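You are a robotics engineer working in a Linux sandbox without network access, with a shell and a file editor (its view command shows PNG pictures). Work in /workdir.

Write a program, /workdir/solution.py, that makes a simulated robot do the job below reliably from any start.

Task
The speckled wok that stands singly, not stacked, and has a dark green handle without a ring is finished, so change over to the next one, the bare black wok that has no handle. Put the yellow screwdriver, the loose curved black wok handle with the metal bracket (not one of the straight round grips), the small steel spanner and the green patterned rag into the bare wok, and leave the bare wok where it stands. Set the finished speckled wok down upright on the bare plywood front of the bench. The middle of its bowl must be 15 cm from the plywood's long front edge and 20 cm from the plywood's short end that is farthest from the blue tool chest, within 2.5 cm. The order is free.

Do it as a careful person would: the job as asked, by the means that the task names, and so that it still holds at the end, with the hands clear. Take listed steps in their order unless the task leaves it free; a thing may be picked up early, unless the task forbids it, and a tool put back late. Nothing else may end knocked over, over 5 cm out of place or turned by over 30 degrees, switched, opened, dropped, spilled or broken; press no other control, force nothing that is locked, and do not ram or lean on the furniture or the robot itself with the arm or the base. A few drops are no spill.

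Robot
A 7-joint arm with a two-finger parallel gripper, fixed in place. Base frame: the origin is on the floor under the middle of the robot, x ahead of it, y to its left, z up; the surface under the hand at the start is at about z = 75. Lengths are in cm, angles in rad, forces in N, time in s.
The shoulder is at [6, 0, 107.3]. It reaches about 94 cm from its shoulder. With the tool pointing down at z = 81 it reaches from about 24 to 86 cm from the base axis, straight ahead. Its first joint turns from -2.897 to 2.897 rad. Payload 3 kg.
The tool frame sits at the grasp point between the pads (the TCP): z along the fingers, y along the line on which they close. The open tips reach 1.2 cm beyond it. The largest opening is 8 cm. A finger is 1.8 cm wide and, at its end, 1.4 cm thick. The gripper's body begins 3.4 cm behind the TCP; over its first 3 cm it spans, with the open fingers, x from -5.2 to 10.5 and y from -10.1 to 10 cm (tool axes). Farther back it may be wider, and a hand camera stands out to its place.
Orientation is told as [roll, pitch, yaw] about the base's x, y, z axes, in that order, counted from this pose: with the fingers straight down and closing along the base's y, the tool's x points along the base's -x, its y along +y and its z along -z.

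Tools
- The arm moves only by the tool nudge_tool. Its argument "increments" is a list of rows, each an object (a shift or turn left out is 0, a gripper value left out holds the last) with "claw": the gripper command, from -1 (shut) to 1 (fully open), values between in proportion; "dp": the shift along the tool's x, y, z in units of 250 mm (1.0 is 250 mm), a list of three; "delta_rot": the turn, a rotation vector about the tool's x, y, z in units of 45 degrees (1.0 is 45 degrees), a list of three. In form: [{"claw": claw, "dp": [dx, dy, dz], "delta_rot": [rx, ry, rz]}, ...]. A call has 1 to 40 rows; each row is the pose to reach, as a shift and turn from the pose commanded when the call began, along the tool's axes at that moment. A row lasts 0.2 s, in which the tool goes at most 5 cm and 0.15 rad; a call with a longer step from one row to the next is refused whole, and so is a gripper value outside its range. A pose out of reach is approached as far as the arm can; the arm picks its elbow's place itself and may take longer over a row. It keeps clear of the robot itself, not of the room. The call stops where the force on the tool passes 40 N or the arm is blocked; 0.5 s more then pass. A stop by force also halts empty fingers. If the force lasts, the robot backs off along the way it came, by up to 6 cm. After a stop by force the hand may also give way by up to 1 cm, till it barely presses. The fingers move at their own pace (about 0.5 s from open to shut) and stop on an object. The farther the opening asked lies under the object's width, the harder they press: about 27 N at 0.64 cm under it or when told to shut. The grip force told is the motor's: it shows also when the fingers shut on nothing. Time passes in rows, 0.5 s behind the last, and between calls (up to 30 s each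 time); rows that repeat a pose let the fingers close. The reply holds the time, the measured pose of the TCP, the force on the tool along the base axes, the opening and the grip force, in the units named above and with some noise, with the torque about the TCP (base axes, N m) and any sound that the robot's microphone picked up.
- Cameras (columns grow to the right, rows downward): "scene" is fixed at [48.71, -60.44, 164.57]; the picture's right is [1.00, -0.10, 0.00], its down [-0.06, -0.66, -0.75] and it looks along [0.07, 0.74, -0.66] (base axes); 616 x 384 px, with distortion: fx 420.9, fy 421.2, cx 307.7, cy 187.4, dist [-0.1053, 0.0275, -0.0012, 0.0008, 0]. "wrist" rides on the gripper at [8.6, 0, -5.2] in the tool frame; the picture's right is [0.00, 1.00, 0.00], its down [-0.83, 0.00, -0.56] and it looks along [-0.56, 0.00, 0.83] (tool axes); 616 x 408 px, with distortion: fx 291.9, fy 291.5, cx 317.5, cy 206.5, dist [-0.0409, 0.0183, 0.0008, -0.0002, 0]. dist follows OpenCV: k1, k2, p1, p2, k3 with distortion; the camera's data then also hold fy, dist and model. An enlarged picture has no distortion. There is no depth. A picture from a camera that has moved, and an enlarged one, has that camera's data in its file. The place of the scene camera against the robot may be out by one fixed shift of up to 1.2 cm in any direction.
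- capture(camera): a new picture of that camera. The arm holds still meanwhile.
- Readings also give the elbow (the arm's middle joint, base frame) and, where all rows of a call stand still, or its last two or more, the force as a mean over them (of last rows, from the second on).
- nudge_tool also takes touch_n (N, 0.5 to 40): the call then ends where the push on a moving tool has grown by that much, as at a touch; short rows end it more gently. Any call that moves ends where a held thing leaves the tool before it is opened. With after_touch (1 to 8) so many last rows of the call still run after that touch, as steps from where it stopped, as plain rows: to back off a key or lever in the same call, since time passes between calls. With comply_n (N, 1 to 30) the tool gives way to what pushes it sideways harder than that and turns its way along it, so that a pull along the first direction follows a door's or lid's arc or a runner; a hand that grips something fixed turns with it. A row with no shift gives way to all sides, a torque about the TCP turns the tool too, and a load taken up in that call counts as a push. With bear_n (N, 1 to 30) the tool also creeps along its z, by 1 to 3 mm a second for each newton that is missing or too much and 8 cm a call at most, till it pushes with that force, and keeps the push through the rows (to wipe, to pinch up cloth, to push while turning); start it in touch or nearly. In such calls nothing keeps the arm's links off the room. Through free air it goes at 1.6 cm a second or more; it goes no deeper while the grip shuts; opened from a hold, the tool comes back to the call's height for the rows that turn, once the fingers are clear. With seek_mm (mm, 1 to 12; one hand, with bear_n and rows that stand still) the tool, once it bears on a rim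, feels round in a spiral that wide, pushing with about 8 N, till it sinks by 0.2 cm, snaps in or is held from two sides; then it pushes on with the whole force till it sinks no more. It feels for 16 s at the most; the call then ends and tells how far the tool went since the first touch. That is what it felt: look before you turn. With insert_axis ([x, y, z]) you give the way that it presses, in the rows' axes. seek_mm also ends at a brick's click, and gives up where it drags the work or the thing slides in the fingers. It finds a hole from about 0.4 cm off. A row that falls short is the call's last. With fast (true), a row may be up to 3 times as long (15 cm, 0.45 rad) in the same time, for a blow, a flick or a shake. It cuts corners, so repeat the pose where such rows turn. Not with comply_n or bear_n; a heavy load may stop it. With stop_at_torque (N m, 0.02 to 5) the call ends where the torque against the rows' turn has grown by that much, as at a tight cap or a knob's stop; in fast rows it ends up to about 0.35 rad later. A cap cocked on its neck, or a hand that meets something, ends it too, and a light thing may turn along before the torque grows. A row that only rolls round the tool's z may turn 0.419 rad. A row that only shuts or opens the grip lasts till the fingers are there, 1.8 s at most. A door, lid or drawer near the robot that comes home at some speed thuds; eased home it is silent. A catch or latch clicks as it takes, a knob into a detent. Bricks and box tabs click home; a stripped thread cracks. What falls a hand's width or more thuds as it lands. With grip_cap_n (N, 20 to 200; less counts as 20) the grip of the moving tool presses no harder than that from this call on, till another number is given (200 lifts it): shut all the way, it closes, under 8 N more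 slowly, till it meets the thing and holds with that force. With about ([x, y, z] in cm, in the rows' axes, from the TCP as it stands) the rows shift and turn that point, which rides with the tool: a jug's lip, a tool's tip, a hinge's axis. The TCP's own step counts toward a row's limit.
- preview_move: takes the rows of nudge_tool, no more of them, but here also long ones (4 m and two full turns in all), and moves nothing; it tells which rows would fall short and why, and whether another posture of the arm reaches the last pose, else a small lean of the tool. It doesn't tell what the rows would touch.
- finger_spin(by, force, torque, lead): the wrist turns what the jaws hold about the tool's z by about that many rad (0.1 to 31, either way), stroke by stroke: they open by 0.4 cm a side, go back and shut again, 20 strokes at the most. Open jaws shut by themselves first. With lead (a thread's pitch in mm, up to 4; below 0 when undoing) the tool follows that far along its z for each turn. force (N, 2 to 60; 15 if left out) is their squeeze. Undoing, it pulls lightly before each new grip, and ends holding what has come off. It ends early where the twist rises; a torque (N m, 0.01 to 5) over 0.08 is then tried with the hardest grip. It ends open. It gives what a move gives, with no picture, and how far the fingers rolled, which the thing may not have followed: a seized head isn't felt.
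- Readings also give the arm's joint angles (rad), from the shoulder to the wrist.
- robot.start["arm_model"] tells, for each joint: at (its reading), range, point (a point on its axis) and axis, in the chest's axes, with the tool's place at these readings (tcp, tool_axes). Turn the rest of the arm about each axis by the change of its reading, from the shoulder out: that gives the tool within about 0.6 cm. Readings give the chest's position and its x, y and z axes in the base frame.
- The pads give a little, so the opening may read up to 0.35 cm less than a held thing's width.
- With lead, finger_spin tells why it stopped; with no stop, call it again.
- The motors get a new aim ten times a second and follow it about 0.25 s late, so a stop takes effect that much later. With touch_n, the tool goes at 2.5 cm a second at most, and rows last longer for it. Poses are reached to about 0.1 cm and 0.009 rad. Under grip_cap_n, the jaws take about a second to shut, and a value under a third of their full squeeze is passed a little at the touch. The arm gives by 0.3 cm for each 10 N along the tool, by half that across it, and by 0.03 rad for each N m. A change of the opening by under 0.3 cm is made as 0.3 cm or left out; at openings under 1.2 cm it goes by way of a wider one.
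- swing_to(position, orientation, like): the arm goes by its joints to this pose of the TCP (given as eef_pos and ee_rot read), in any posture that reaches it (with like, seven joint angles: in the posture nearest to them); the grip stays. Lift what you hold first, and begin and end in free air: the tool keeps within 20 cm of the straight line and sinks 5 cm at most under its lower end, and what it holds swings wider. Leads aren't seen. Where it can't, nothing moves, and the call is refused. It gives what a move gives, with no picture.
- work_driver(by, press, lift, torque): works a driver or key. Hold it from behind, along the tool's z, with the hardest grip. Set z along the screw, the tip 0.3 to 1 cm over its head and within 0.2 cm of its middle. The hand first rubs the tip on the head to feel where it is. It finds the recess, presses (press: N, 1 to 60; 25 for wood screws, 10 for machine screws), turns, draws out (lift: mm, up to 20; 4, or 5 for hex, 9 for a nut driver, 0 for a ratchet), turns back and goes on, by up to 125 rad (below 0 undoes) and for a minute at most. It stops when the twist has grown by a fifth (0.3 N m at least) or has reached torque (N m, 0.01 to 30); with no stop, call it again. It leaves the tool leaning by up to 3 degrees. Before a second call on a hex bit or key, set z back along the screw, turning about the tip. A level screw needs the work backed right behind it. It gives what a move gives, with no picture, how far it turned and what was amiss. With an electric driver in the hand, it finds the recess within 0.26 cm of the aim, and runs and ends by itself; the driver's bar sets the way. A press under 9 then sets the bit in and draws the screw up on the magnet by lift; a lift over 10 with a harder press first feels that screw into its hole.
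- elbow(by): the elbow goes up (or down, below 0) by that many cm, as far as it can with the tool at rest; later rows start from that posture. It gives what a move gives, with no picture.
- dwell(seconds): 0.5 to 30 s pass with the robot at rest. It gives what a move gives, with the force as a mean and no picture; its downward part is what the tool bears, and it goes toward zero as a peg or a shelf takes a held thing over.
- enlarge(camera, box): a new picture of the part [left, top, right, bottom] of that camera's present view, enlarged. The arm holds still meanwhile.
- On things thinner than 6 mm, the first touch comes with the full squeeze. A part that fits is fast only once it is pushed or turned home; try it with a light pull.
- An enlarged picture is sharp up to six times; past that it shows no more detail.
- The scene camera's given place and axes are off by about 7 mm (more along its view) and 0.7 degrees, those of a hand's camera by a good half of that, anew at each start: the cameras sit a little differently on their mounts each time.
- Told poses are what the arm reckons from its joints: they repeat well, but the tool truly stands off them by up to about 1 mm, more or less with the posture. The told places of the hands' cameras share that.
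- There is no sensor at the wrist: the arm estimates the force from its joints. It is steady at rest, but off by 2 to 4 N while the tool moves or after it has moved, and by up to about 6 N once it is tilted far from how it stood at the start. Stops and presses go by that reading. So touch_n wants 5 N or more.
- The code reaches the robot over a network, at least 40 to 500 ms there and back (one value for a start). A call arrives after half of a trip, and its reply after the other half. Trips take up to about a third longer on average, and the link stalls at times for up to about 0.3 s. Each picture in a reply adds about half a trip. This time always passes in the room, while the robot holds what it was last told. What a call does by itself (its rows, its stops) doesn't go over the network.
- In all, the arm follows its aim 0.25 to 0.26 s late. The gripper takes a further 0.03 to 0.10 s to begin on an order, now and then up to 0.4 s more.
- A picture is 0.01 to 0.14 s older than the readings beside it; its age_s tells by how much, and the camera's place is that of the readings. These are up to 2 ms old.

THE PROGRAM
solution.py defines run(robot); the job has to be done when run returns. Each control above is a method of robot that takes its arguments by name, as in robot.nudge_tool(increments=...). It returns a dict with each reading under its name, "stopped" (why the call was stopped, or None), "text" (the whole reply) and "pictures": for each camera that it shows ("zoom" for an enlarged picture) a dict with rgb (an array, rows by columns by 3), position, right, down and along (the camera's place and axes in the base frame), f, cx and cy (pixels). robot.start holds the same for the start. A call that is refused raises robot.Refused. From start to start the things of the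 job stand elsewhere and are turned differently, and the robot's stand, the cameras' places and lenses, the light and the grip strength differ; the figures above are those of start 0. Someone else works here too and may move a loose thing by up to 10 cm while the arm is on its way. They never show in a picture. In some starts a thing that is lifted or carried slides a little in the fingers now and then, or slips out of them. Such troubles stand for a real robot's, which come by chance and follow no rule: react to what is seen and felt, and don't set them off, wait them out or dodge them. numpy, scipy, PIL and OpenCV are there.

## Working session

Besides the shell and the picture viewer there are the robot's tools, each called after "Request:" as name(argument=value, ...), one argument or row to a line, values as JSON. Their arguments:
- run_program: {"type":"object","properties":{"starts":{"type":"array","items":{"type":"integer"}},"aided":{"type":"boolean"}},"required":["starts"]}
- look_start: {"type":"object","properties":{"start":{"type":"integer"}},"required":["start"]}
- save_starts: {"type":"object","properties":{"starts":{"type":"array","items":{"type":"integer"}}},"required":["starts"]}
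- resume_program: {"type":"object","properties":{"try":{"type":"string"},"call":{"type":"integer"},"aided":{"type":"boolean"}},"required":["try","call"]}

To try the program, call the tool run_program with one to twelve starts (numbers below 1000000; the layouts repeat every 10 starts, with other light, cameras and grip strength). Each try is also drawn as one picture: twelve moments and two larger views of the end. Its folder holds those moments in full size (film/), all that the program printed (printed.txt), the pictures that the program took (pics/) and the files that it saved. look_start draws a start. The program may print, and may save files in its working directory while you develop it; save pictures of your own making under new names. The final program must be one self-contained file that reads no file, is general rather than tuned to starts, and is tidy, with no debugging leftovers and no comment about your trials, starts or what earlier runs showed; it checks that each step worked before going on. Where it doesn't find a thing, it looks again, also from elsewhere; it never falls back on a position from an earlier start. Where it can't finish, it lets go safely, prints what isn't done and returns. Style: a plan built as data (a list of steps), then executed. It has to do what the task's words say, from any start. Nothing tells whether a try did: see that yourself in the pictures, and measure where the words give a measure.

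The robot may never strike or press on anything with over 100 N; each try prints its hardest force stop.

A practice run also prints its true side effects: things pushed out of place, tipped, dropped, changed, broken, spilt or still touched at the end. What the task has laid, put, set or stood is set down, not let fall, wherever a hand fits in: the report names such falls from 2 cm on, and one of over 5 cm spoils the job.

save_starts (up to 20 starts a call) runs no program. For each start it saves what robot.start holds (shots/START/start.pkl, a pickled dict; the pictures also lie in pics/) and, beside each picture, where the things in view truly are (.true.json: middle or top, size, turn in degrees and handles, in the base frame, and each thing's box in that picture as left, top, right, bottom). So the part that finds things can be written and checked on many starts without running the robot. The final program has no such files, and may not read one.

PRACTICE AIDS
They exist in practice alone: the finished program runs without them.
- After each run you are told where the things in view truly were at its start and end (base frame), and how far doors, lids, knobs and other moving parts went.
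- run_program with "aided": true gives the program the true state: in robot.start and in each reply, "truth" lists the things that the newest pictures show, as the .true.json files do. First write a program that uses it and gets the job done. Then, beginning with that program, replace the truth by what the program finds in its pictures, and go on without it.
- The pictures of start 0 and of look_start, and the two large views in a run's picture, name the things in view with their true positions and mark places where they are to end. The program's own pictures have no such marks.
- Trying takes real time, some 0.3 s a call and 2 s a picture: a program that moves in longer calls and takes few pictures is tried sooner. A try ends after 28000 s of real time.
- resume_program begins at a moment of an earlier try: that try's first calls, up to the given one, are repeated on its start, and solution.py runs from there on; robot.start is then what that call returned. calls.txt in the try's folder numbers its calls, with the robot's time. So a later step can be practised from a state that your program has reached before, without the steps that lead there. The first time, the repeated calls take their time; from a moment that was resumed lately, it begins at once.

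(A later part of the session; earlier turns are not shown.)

```bash
cd /workdir/dev; cat p_wok.py p_bench.py p_clear.py p_scene.py
```

```text
# ---------------------------------------------------------------------- woks

BARE_SIZE = (14.8, 8.0)
SPECKLED_SIZE = (15.7, 8.5)
BOWL_RADII = np.array([0.0, 0.38, 0.55, 0.71, 0.84, 0.93, 1.0])
BOWL_HEIGHTS = np.array([0.03, 0.03, 0.15, 0.35, 0.57, 0.8, 1.03])


@dataclass
class Wok:
    """A wok by its rim: middle, radius, height over the bench, the share of it that was seen, the handle's bearing."""
    centre: np.ndarray
    radius: float
    depth: float
    share: float = 0.0
    handle: float = None

    def ring(self, angles, radii, below=0.0):
        spokes = np.column_stack([np.cos(angles), np.sin(angles), np.zeros(len(angles))])
        return at_height(self.centre, BENCH_Z + self.depth - below) + spokes[:, None] * np.reshape(radii, (-1, 1))

    def height(self, points):
        """How high the bowl's inner face and the handle stand over the bench at these places."""
        offsets = points[..., :2] - self.centre[:2]
        share = np.linalg.norm(offsets, axis=-1) / self.radius
        height = np.where(share < 1.025, self.depth * np.interp(share, BOWL_RADII, BOWL_HEIGHTS), 0.0)
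        if self.handle is not None:
            along, across = (offsets @ heading(self.handle + turn)[:2] for turn in (0, math.pi / 2))
            height[(np.abs(along - self.radius - 9) < 9) & (np.abs(across) < 1.6)] = self.depth
        return height


def rim_candidates(views, patch, size):
    """Middles of dark discs of this wok's size, best first."""
    radius, depth = size
    reach = int(radius / patch.cell) + 3
    y, x = np.mgrid[-reach:reach + 1, -reach:reach + 1] * patch.cell
    spoke = np.maximum(np.hypot(x, y), 1e-6)
    ring = np.exp(-0.5 * ((spoke - radius) / 0.45) ** 2)
    ring /= ring.sum()
    votes, weight = np.zeros(patch.shape), np.zeros(patch.shape)
    for view in views:
        grey, seen = view.level(view.grey, patch, BENCH_Z + depth)
        seen = ndimage.binary_erosion(seen, iterations=2)
        gx, gy = (ndimage.gaussian_filter(grey, 1.2, order=order) for order in ((0, 1), (1, 0)))
        scale = seen / (np.hypot(gx, gy) + 0.05)
        votes += correlate(gx * scale, ring * x / spoke) + correlate(gy * scale, ring * y / spoke)
        weight += correlate(seen, ring)
    score = votes / (weight + 0.4)
    return [patch.points[cell] for cell in peaks(score, int(12 / patch.cell), 0.2)[:4]]


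def rim_rays(view, wok, span):
    """Lines of sight to the wok's rim, where the dark bowl ends within `span` of its expected place."""
    angles = np.linspace(0, 2 * math.pi, 120, endpoint=False)
    points = wok.ring(angles, wok.radius + np.arange(-span - 0.4, span + 0.41, 0.04))
    grey, seen = view.sample(view.grey, points)
    rise = ndimage.gaussian_filter1d(grey, 2.0, axis=1, order=1)[:, 10:-10] / 0.04
    crest = rise == ndimage.maximum_filter1d(rise, 7, axis=1)
    crest &= rise > np.maximum(0.8, 0.45 * rise.max(axis=1))[:, None]
    crest[:, [0, -1]] = False
    good = seen.all(axis=1) & crest.any(axis=1)
    return view.rays(view.project(points[good, 10 + crest[good].argmax(axis=1)]).reshape(-1, 2))


def rim_misses(view, rays, x, y, radius, depth, error=None):
    points = view.on_level(rays, BENCH_Z + depth, error)
    return np.hypot(points[:, 0] - x, points[:, 1] - y) - radius


def fit_rim(views, centre, size, free=2):
    """The wok whose rim fits near this place, or None. The first `free` of x, y, radius and depth are fitted."""
    wok = Wok(centre, *size)
    for span in (1.4, 0.7, 0.45):
        edges = [(view, rim_rays(view, wok, span)) for view in views]
        edges = [(view, rays) for view, rays in edges if len(rays) >= 12]
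        if sum(len(rays) for _, rays in edges) < 24:
            return None
        rim = np.array([*wok.centre[:2], wok.radius, wok.depth])

        def misses(values):
            return np.concatenate([rim_misses(view, rays, *values, *rim[free:]) for view, rays in edges]
                                  + [0.1 * (values - rim[:free])])

        fit = optimize.least_squares(misses, rim[:free], loss="cauchy", f_scale=span / 4)
        x, y, radius, depth = *fit.x, *rim[free:]
        wok = Wok(np.array([x, y, 0.0]), radius, depth)
    ring = wok.ring(np.linspace(0, 2 * math.pi, 120, endpoint=False), [wok.radius - 0.9, wok.radius + 0.9])
    in_sight = sum(view.sample(view.grey, ring)[1].all(axis=1).sum() for view, _ in edges)
    wok.share = (np.abs(fit.fun[:-free]) < 0.25).sum() / max(in_sight, 36)
    return wok


def find_woks(views, patch):
    """All woks that stand level on the bench, with the height of their rims measured."""
    woks = []
    for size in (BARE_SIZE, SPECKLED_SIZE):
        for centre in rim_candidates(views, patch, size):
            if all(flat_distance(centre, wok.centre) > 10 for wok in woks):
                wok = fit_rim(views, centre, size, free=4)
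                if wok and wok.share > 0.4 and 13.5 < wok.radius < 17 and 6.5 < wok.depth < 12.5:
                    woks.append(wok)
    return woks


def find_again(views, wok):
    """The same wok where it stood or nearby, or None."""
    size = wok.radius, wok.depth
    fit = fit_rim(views, wok.centre, size)
    if not fit or fit.share < 0.7:
        fits = [fit_rim(views, centre, size) for centre in rim_candidates(views, Patch(wok.centre, 34, 0.5), size)]
        fits = [each for each in fits + [fit] if each and flat_distance(each.centre, wok.centre) < 16]
        fit = max(fits, key=lambda each: each.share, default=None)
    return fit if fit and fit.share > 0.55 else None


def calibrate(mount, views, woks):
    """Find how the camera sits on the hand, from the same rims seen in differently turned views."""
    for span in (1.3, 0.6, 0.4):
        edges = [(index, view, rim_rays(view, wok, span)) for index, wok in enumerate(woks) for view in views]
        edges = [edge for edge in edges if len(edge[2]) >= 25]

        def misses(values):
            error, rims = values[:6], values[6:].reshape(-1, 3)
            return np.concatenate([rim_misses(view, rays, *rims[index], woks[index].depth, error)
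                                   for index, view, rays in edges] + [error[:3] / 3.0, error[3:] / 0.05])

        guess = np.concatenate([mount.error] + [[*wok.centre[:2], wok.radius] for wok in woks])
        scales = [1.0] * 3 + [0.02] * 3 + [1.0] * 3 * len(woks)
        values = optimize.least_squares(misses, guess, loss="soft_l1", f_scale=span / 6, x_scale=scales).x
        mount.error = values[:6]
        for wok, rim in zip(woks, values[6:].reshape(-1, 3)):
            wok.centre, wok.radius = at_height(rim, 0.0), rim[2]


# --------------------------------------------------------------------- bench

MAT_TINT = np.array([-0.16, -0.02])
PLYWOOD_TINT = np.array([0.07, -0.18])


def bench_masks(colours):
    """Which of these colours are the green mat's, and which are bare wood's."""
    return [(colours[..., 2] > 4.2) & (np.linalg.norm(colours[..., :2] - tint, axis=2) < 0.13)
            for tint in (MAT_TINT, PLYWOOD_TINT)]


def find_seam(views, patch):
    """The line where the plywood meets the mat: a point on it, and the way to the bench's back."""
    points, mats = [], []
    for view in views:
        colours, seen = view.level(view.colours(), patch, BENCH_Z)
        mat, wood = (ndimage.binary_opening(mask & seen, iterations=2) for mask in bench_masks(colours))
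        points.append(patch.points[ndimage.binary_dilation(mat, iterations=2)
                                   & ndimage.binary_dilation(wood, iterations=2)])
        mats.append(patch.points[mat])
    points, mats = np.vstack(points), np.vstack(mats)
    if len(points) < 100:
        return None
    best = (0, 0.0, 0.0)
    for angle in np.arange(0, math.pi, 0.01):
        offsets = np.sort(points @ heading(angle))
        counts = np.searchsorted(offsets, offsets + 2.0) - np.arange(len(offsets))
        best = max(best, (counts.max(), angle, offsets[counts.argmax()] + 1.0))
    on_line = points[np.abs(points @ heading(best[1]) - best[2]) < 1.5]
    middle = on_line.mean(axis=0)
    along = np.linalg.svd(on_line - middle, full_matrices=False)[2][0]
    if np.ptp(on_line @ along) < 30:
        return None
    back = np.cross(UP, along)
    return middle, back * np.sign(np.median((mats - middle) @ back))


def chest_side(views, seam, along):
    """Whether the blue tool chest stands that way along the bench (1) or the other way (-1); None if unseen."""
    offsets = []
    for view in views:
        red, blue, _ = cv2.split(cv2.blur(view.colours(), (5, 5)))
        painted = ndimage.binary_erosion((red < -0.11) & (blue > 0.06) & (blue - red > 0.24) & (view.free > 0.5), iterations=6)
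        rays = view.rays(np.argwhere(painted)[:, ::-1])
        offsets.append((view.on_level(rays, BENCH_Z) - seam) @ along)
    offsets = np.concatenate(offsets)
    ahead, behind = (offsets > 35).sum(), (offsets < -35).sum()
    return None if max(ahead, behind) < 300 + 4 * min(ahead, behind) else 1 if ahead > behind else -1


def hidden_by(woks, view, points):
    """Which of these places on the bench lie behind a wok's bowl."""
    eye, hidden = view.pose()[0], np.zeros(points.shape[:-1], bool)
    for wok in woks:
        for share, rise in ((1.03, 1.0), (0.86, 0.56), (0.6, 0.15)):
            crossing = points + (eye - points) * (wok.depth * rise / (eye[2] - BENCH_Z))
            hidden |= np.linalg.norm(crossing[..., :2] - wok.centre[:2], axis=-1) < wok.radius * share
    return hidden


def find_edge(views, woks, start, outward, reach, width):
    """How far from `start` the plywood ends in this direction: the first straight step that all views agree on."""
    patch = Patch(start + outward * reach / 2, (reach / 2, width / 2), 0.2, bearing(outward))
    steps, counts = np.zeros(patch.shape[1]), np.zeros(patch.shape[1])
    for view in views:
        colours, seen = view.level(view.colours(), patch, BENCH_Z)
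        seen &= ~hidden_by(woks, view, patch.points + BENCH_Z * UP)
        seen = ndimage.binary_erosion(seen, np.ones((5, 11)))
        colours = cv2.blur(colours, (1, 9)) * np.array([3.0, 3.0, 1.0], np.float32)
        near = np.roll(colours, -2, axis=1) - np.roll(colours, 2, axis=1)
        far = np.roll(colours, -5, axis=1) - np.roll(colours, 5, axis=1)
        sharp = np.linalg.norm(near, axis=2) - 0.7 * np.linalg.norm(far - near, axis=2)
        steps += (np.clip(sharp / 0.08, 0, 1) * seen).sum(axis=0)
        counts += seen.sum(axis=0)
    share = ndimage.gaussian_filter1d(steps / np.maximum(counts, 60), 0.8)
    found = peaks(share, 11, max(0.5, 0.8 * share.max()))
    return min(found)[0] * patch.cell if found else None


# ----------------------------------------------------------------- clearance

def block(xs, ys, z):
    x, y = np.meshgrid(*(np.linspace(low, high, int(high - low) + 2) for low, high in (xs, ys)))
    return np.column_stack([x.ravel(), y.ravel(), np.full(x.size, z)])


HAND_BODY = np.vstack([block((-2.2, 2.2), (-10.1, 10.1), -3.4), block((-3.2, 3.2), (-10.4, 10.4), -7.0),
                       block((-5.2, -2.0), (-2.2, 2.2), -3.6), block((7.0, 10.5), (-1.8, 1.8), -3.8),
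                       block((3.0, 12.0), (-1.8, 1.8), -6.5)])


def ground(points, woks):
    """The height of the bench, or of a wok on it, at these places."""
    return BENCH_Z + np.max([wok.height(points) for wok in woks] + [np.zeros(points.shape[:-1])], axis=0)


def clearance(position, axes, woks):
    """How far, up to 2 cm, the hand's body keeps off these woks on its way down to a pose; below 0 it meets one."""
    body = position + HAND_BODY @ axes.T
    gaps = [(body[:, 2] - ground(body, woks)).min(), 2.0]
    for margin in (0.5, 1.0, 1.5):
        moved = body + margin * np.array([heading(angle) for angle in np.arange(8) * math.pi / 4])[:, None]
        gaps.append(max(margin, (moved[..., 2] - ground(moved, woks)).min()))
    return min(gaps)


def crowding(position, axes, grounds):
    """The share of the hand's body that would be low over something other than bare bench.

    `grounds` pairs each view with the mask of where it shows the bench."""
    body = (position + HAND_BODY @ axes.T)[None]
    free = body[..., 2] > BENCH_Z + 8.0
    for view, bench in grounds:
        values, seen = view.sample(bench, body)
        free |= seen & (values > 0.9)
    return 1.0 - free.mean()


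# --------------------------------------------------------------------- scene

GOAL_FROM_FRONT = 15.0
GOAL_FROM_END = 20.0


class Scene:
    """What the hand camera has found out about the bench and what stands on it."""

    def __init__(self, arm):
        self.arm, self.mount = arm, Mount()
        self.seam = self.back = self.along = self.goal = None
        self.bare = self.finished = None
        self.others, self.overview = [], []

    @property
    def woks(self):
        return [self.bare, self.finished] + self.others

    def view(self):
        return View(self.arm.picture(), self.arm.position, self.arm.axes, self.arm.opening, self.mount)

    def look(self, target, side, tilt, distance):
        """A list with one view of the target, turned by `side` from the arm's bearing; empty if out of reach."""
        for step in range(12):
            yaw = bearing(target - self.arm.chain.shoulder) + side * (1 - step / 14)
            lean = tilt + 0.04 * step
            axes = tool_axes(yaw, CAMERA_PITCH - lean - 0.15)
            position = target + distance * (math.cos(lean) * UP - math.sin(lean) * heading(yaw)) - axes @ CAMERA_AT
            if self.arm.reaches(position, axes):
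                self.arm.travel(position, axes)
                return [self.view()]
        return []

    def look_twice(self, target, side, distance):
        """Two views of the target from different sides, the nearer one first."""
        if self.arm.chain.twist(self.arm.position, self.arm.axes) < 0:
            side = -side
        views = self.look(target, side, 0.3, distance) + self.look(target, -side, 0.3, distance)
        if not views:
            raise Failed("the camera cannot be brought there")
        return views

    def on_bench(self, along, back, z=BENCH_Z):
        """A place counted from the seam's point that is nearest to the robot."""
        return at_height(self.seam + along * self.along + back * self.back, z)

    def survey(self):
        self.find_bench()
        self.identify_woks()
        self.find_goal()

    def find_bench(self):
        """Find the plywood's back seam, and which way along it the tool chest stands."""
        views, line = [], None
        for bearings in ((0.9, 0.0, -0.9), (-1.7, -0.45, 0.45, 1.7)):
            for angle in bearings:
                views += self.look(at_height(self.arm.chain.shoulder, BENCH_Z) + 40 * heading(angle), 0.0, -0.03, 63)
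            self.mount.cast = np.median([view.cast() for view in views], axis=0)
            line = find_seam(views, Patch((45, 0), (65, 110), 0.6))
            if line:
                break
        else:
            raise Failed("the plywood was not found")
        point, self.back = line
        self.seam, self.along = (point @ self.back) * self.back, np.cross(self.back, UP)
        for tilt, behind in ((0.45, -7), (0.7, 10)):
            for way in (1, -1):
                views += self.look(self.on_bench(47 * way, behind), -0.45 * way, tilt, 55)
            side = chest_side(views, self.seam, self.along)
            if side:
                self.along, self.overview = side * self.along, views
                return
        raise Failed("the blue tool chest was not found")

    def identify_woks(self):
        """Tell the bare wok, the finished one and the others apart, and calibrate the camera on their rims."""
        views, patch = self.overview, Patch(self.on_bench(0, 10), (85, 50), 0.6, bearing(self.along))
        for side in (0.6, -0.9, 0.1):
            for wok in find_woks(views, patch):
                views += self.look(at_height(wok.centre, BENCH_Z + 5), side, 0.3, 50)
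                side = -side
            plain = [wok for wok in find_woks(views, patch) if wok.radius < 15.25 and handle_bearing(views, wok)[1] < 0.4]
            if not plain:
                continue
            bare = max(plain, key=lambda wok: wok.share)
            bare.depth = BARE_SIZE[1]
            calibrate(self.mount, views, [bare])
            rest = [wok for wok in find_woks(views, patch) if flat_distance(wok.centre, bare.centre) > 10]
            single = [wok for wok in rest if wok.depth < SPECKLED_SIZE[1] + 1.0 and handle_bearing(views, wok)[1] > 0.4]
            if single:
                finished = max(single, key=lambda wok: wok.share)
                finished.depth = SPECKLED_SIZE[1]
                calibrate(self.mount, views, [bare, finished])
                finished.handle = handle_bearing(views, finished)[0]
                self.bare, self.finished = bare, finished
                self.others = [Wok(wok.centre, wok.radius + 0.7, wok.depth + 0.5) for wok in rest if wok is not finished]
                return
        raise Failed("the two woks were not found")

    def find_goal(self):
        """Measure the finished wok's new place from the plywood's front edge and far end."""
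        point, self.back = find_seam(self.overview, Patch(self.seam, (70, 20), 0.6, bearing(self.along)))
        way = np.cross(self.back, UP)
        self.seam, self.along = (point @ self.back) * self.back, way * np.sign(way @ self.along)
        start = self.on_bench(0, -13)
        for side, distance in ((0.7, 42), (0.3, 48), (1.0, 38)):
            end = find_edge(self.overview, self.woks, start, -self.along, 80, 22)
            middle = start - ((end or 45) - GOAL_FROM_END) * self.along
            views = self.look_twice(middle - 6 * self.along, side, distance)
            self.overview += views
            end = find_edge(views, self.woks, middle, -self.along, 32, 22)
            front = find_edge(views, self.woks, middle, -self.back, 26, 30)
            if end and front and abs(end - GOAL_FROM_END) < 2.5:
                self.goal = at_height(middle + (GOAL_FROM_END - end) * self.along + (GOAL_FROM_FRONT - front) * self.back, 0)
                return
        raise Failed("the plywood's edges were not found")

    def find_finished(self, expected):
        """Look at the finished wok and its handle."""
        views, wok = [], replace(self.finished, centre=expected)
        for side, distance in ((0.6, 42), (0.2, 52)):
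            views += self.look_twice(at_height(expected + 5 * heading(wok.handle), BENCH_Z + 7), side, distance)
            for fit in (find_again(views, wok), find_again(views, self.finished)):
                if fit:
                    fit.handle, score = handle_bearing(views, fit)
                    if score > 0.35:
                        self.finished = fit
                        return fit
        raise Failed("the speckled wok was not found again")

    def find_bare(self):
        """Check the bare wok's place from where the hand is over it, or else from higher up."""
        fit = find_again([self.view()], self.bare)
        if not fit or flat_distance(fit.centre, self.bare.centre) > 1.5:
            yaw = bearing(self.bare.centre - self.arm.chain.shoulder)
            self.arm.go(at_height(self.bare.centre, 108), tool_axes(yaw, 0.35), pace=3)
            fit = find_again([self.view()], self.bare)
        if not fit:
            raise Failed("the bare wok was not found again")
        self.bare = fit
        return fit

    def likely_places(self, thing, hints):
        """Where to look for a thing: at the hints, where the overview shows it, then all over the bench."""
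        yield from hints
        seen = thing.find(self.overview, self.on_bench(-5, 4), 42, thing.heights, self.woks)
        if seen:
            yield seen.place
        for along, back in ((0, 8), (15, 20), (-22, -12), (12, -12), (-25, 15), (-38, -5), (36, -10), (36, 15)):
            yield self.on_bench(along, back, BENCH_Z + 3)

    def locate(self, thing, hints):
        """Search until two close views show the thing; returns the sighting and these views."""
        tried = []
        for place in self.likely_places(thing, hints):
            if any(flat_distance(place, earlier) < 7 for earlier in tried):
                continue
            for _ in range(2):
                tried.append(place)
                views = self.look_twice(place, 1.1, 32)
                seen = thing.find(views, place, 15, thing.heights, self.woks)
                if not seen or seen.score < 0.7 * thing.least:
                    break
                if flat_distance(seen.place, place) < 7:
                    if seen.score >= thing.least:
                        return seen, views
                    break
                place = seen.place
        return None, []
```

```bash
cd /workdir; ls; ls dev runs; cat dev/dbg.py dev/build.sh dev/lg.sh dev/off.py dev/sheet.py
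```

```text
__pycache__
dev
out
pics
runs
shots
solution.py
start0
dev:
a1.py
a2.py
build.sh
dbg.py
e1.py
e2.py
e3.py
e4.py
e5.py
e6.py
lg.sh
lib0.py
mont.py
off.py
p_arm.py
p_bench.py
p_clear.py
p_head.py
p_job.py
p_outline.py
p_scene.py
p_things.py
p_view.py
p_wok.py
rect.py
sheet.py
t_bench.py
t_cast.py
t_col.py
t_crop.py
t_f.py
t_h.py
t_h2.py
t_out.py
t_out2.py
t_sp.py
t_th.py
t_wok.py
t_wok2.py

runs:
002_start1
003_start3
004_start3
005_start0
006_start3
007_start0
008_start3
009_start0
010_start1
010_start2
010_start4
010_start6
010_start7
011_start1


# ---- development logging (never part of the final program)
import pickle, time, traceback
_LOG = open('log.txt', 'w'); _SHOTS = []; _T = {}
np.set_printoptions(precision=2, suppress=True, linewidth=200)
def _log(*a): print(*a, file=_LOG, flush=True)
_note = Arm.note
def _n(self, rep):
    ok = _note(self, rep)
    _log('   t', rep['t'], self.position, np.array(tool_angles(self.axes)), (rep['stopped'] or '')[:70], 'F', rep['ft_force'], 'o', rep['opening'], rep['grip_force'], [l[:80] for l in rep.get('text', '').split('\n') if 'sound' in l or 'heard' in l] or '')
    return ok
Arm.note = _n
def _pic(self):
    rep = self.robot.capture(camera='wrist')
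    who = ' '.join(f.name for f in traceback.extract_stack()[-6:-2])
    _log('shot', len(_SHOTS), who)
    for t in rep.get('truth') or []:
        n = t['name']
        if n in ('spanner', 'screwdriver', 'patterned rag', 'bare wok', 'speckled wok') and 'centre' in t:
            if n in _T and flat_distance(t['centre'], _T[n]) > 0.7: _log('   MOVED', n, _T[n], t['centre'], t.get('yaw'))
            _T[n] = t['centre']
    _SHOTS.append((who, rep['pictures']['wrist'], rep.get('truth'), self.position.copy(), self.axes.copy(), self.opening))
    return rep['pictures']['wrist']
Arm.picture = _pic
def _wrap(f, name):
    def g(*a, **k):
        t0 = time.time(); out = f(*a, **k); _log(' ', name, repr(out)[:400].replace('\n', ''), f'{time.time()-t0:.1f}s'); return out
    return g
for _t in (SPANNER, SCREWDRIVER, LOOSE_HANDLE, RAG): _t.find = _wrap(_t.find, 'find ' + _t.name)
for _f in ('find_woks', 'find_again', 'find_edge', 'chest_side', 'handle_bearing', 'find_seam'): globals()[_f] = _wrap(globals()[_f], _f)
_cg = Job.choose_grasp
def _c(self, thing, seen, views, blocked):
    p, R = _cg(self, thing, seen, views, blocked); _log('  grasp', p, 'skew', round(wrap(tool_angles(R)[0] - seen.yaw), 2), 'pitch', round(tool_angles(R)[1], 2), 'gap', round(clearance(p, R, self.scene.woks), 2)); return p, R
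Job.choose_grasp = _c
_sv = Scene.survey
def _s(self): _sv(self); _log('GOAL', self.goal, 'mount', self.mount.error, self.mount.cast); _SHOTS.append(('mount', self.mount.error, self.mount.cast))
Scene.survey = _s
_print = print
def print(*a, **k):
    _print(*a, **k)
    if 'file' not in k: _print('##', *a, file=_LOG, flush=True)
_run = run
def run(robot):
    try: _run(robot)
    finally: pickle.dump(_SHOTS, open('shots.pkl', 'wb'))
#!/bin/bash
cd /workdir/dev
cat p_head.py p_arm.py p_view.py p_outline.py p_wok.py p_bench.py p_things.py p_clear.py p_scene.py p_job.py "$@" > ../solution.py
python3 -m py_compile ../solution.py && wc -l ../solution.py
#!/bin/bash
# usage: lg.sh dir from to
sed 's/np.float64//g; s/array//g; s/\([0-9]\.[0-9][0-9]\)[0-9]\+/\1/g; s/stopped in //; s/the force on the tool //; s/  */ /g' /workdir/runs/$1/log.txt | cut -c1-170 | sed -n "$2,$3p"
import pickle, glob, sys, time
sys.path.insert(0, '/workdir/dev')
from sheet import sheet
PARTS = [p for p in ('head','arm','view','outline','wok','bench','things','clear','scene','job') if glob.glob(f'/workdir/dev/p_{p}.py')]
exec(compile(''.join(open(f'/workdir/dev/p_{p}.py').read() for p in PARTS), 'parts', 'exec'))
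np.set_printoptions(precision=2, suppress=True, linewidth=160)
class Run:
    def __init__(s, d):
        s.dir = d; s.shots = pickle.load(open(d + '/shots.pkl', 'rb')); s.mount = Mount()
    def view(s, i, opening=8):
        x = s.shots[i]; v = View(x[1], x[3], x[4], x[5] if len(x) > 5 else opening, s.mount); v.name = x[0]; v.truth = x[2]; v.index = i; return v
    def views(s, *names, upto=999, frm=0): return [s.view(i) for i, x in enumerate(s.shots) if x[0] in names and frm <= i < upto]
    def true(s, name, frm=0):
        for x in s.shots[frm:]:
            for t in x[2] or []:
                if t['name'] == name: return t
def runs(pat='010_*'): return [Run(d) for d in sorted(glob.glob('/workdir/runs/' + pat))]
import sys, pickle, numpy as np, cv2
def sheet(ims, cols=2, w=616):
    ims=[cv2.resize(i,(w,int(round(i.shape[0]*w/i.shape[1]))),interpolation=cv2.INTER_AREA) for i in ims]
    h=max(i.shape[0] for i in ims)
    ims=[np.pad(i,((0,h-i.shape[0]),(0,0),(0,0))) for i in ims]
    while len(ims)%cols: ims.append(np.zeros_like(ims[0]))
    return np.vstack([np.hstack(ims[i:i+cols]) for i in range(0,len(ims),cols)])
if __name__=='__main__':
    sh=pickle.load(open(sys.argv[1],'rb'))
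    idx=[int(x) for x in sys.argv[2].split(',')] if len(sys.argv)>2 and sys.argv[2]!='all' else range(len(sh))
    ims=[]
    for i in idx:
        im=sh[i][1]['rgb'][:,:,::-1].copy(); print(i,sh[i][0],im.shape,{k:v for k,v in sh[i][1].items() if k in('f','cx','cy','dist')})
        cv2.putText(im,f'{i} {sh[i][0]}',(5,20),0,0.6,(0,255,255),2); ims.append(im)
    cv2.imwrite('out/s.png',sheet(ims,int(sys.argv[3]) if len(sys.argv)>3 else 2,int(sys.argv[4]) if len(sys.argv)>4 else 616))
```

```bash
cd /workdir; grep -n "shot 5[0-9]\|shot 6[0-9]\|^##" runs/011_start1/log.txt | head -60; python3 dev/sheet.py runs/011_start1/shots.pkl 54,55,56,57,58,59 2 616
```

```text
35:## done: survey the bench
54:## spanner: it was lost while lifting; trying again
87:## done: put the spanner into the bare wok
106:## screwdriver: the arm was stopped (stopped in row 1: the held thing left the tool; the commanded pose is now the measured one); trying again
140:## done: put the screwdriver into the bare wok
173:## speckled wok: the fingers did not get it; trying again
211:## speckled wok: the fingers did not get it; trying again
230:## speckled wok: the fingers did not get it; trying again
249:## speckled wok: the fingers did not get it; trying again
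268:## speckled wok: the fingers did not get it; trying again
283:shot 50 execute move_wok carry reach_in
287:## speckled wok: the fingers did not get it; trying again
293:shot 51 move_wok find_finished look_twice look
296:shot 52 move_wok find_finished look_twice look
302:shot 53 execute move_wok carry reach_in
306:## speckled wok: the fingers did not get it; trying again
311:## failed: set the speckled wok on the plywood: the fingers did not get it
314:shot 54 put_in locate look_twice look
317:shot 55 put_in locate look_twice look
324:shot 56 run execute put_in approach
330:## loose handle: it was lost while lifting; trying again
334:shot 57 put_in locate look_twice look
336:shot 58 put_in locate look_twice look
339:shot 59 put_in locate look_twice look
341:shot 60 put_in locate look_twice look
345:shot 61 put_in locate look_twice look
347:shot 62 put_in locate look_twice look
350:shot 63 put_in locate look_twice look
352:shot 64 put_in locate look_twice look
355:shot 65 put_in locate look_twice look
357:shot 66 put_in locate look_twice look
360:shot 67 put_in locate look_twice look
362:shot 68 put_in locate look_twice look
365:shot 69 put_in locate look_twice look
389:## failed: put the loose handle into the bare wok: it was not found
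421:## done: put the rag into the bare wok
435:## speckled wok: the fingers did not get it; trying again
453:## speckled wok: the fingers did not get it; trying again
471:## speckled wok: the fingers did not get it; trying again
489:## speckled wok: the fingers did not get it; trying again
508:## speckled wok: the fingers did not get it; trying again
527:## speckled wok: the fingers did not get it; trying again
565:## speckled wok: the fingers did not get it; trying again
584:## speckled wok: the fingers did not get it; trying again
589:## failed: check the speckled wok's place: the fingers did not get it
604:## speckled wok: the fingers did not get it; trying again
623:## speckled wok: the fingers did not get it; trying again
642:## speckled wok: the fingers did not get it; trying again
654:## speckled wok: a pose is out of reach; trying again
662:## speckled wok: a pose is out of reach; trying again
670:## speckled wok: a pose is out of reach; trying again
678:## speckled wok: a pose is out of reach; trying again
686:## speckled wok: a pose is out of reach; trying again
694:## speckled wok: a pose is out of reach; trying again
695:## failed: set the speckled wok on the plywood: a pose is out of reach
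752:## failed: put the loose handle into the bare wok: it was not found
760:## speckled wok: a pose is out of reach; trying again
768:## speckled wok: a pose is out of reach; trying again
776:## speckled wok: a pose is out of reach; trying again
784:## speckled wok: a pose is out of reach; trying again
54 put_in locate look_twice look (408, 616, 3) {'f': 291.9, 'cx': 317.5, 'cy': 206.5, 'dist': array([-0.0409,  0.0183,  0.0008, -0.0002,  0.    ])}
55 put_in locate look_twice look (408, 616, 3) {'f': 291.9, 'cx': 317.5, 'cy': 206.5, 'dist': array([-0.0409,  0.0183,  0.0008, -0.0002,  0.    ])}
56 run execute put_in approach (408, 616, 3) {'f': 291.9, 'cx': 317.5, 'cy': 206.5, 'dist': array([-0.0409,  0.0183,  0.0008, -0.0002,  0.    ])}
57 put_in locate look_twice look (408, 616, 3) {'f': 291.9, 'cx': 317.5, 'cy': 206.5, 'dist': array([-0.0409,  0.0183,  0.0008, -0.0002,  0.    ])}
58 put_in locate look_twice look (408, 616, 3) {'f': 291.9, 'cx': 317.5, 'cy': 206.5, 'dist': array([-0.0409,  0.0183,  0.0008, -0.0002,  0.    ])}
59 put_in locate look_twice look (408, 616, 3) {'f': 291.9, 'cx': 317.5, 'cy': 206.5, 'dist': array([-0.0409,  0.0183,  0.0008, -0.0002,  0.    ])}
```

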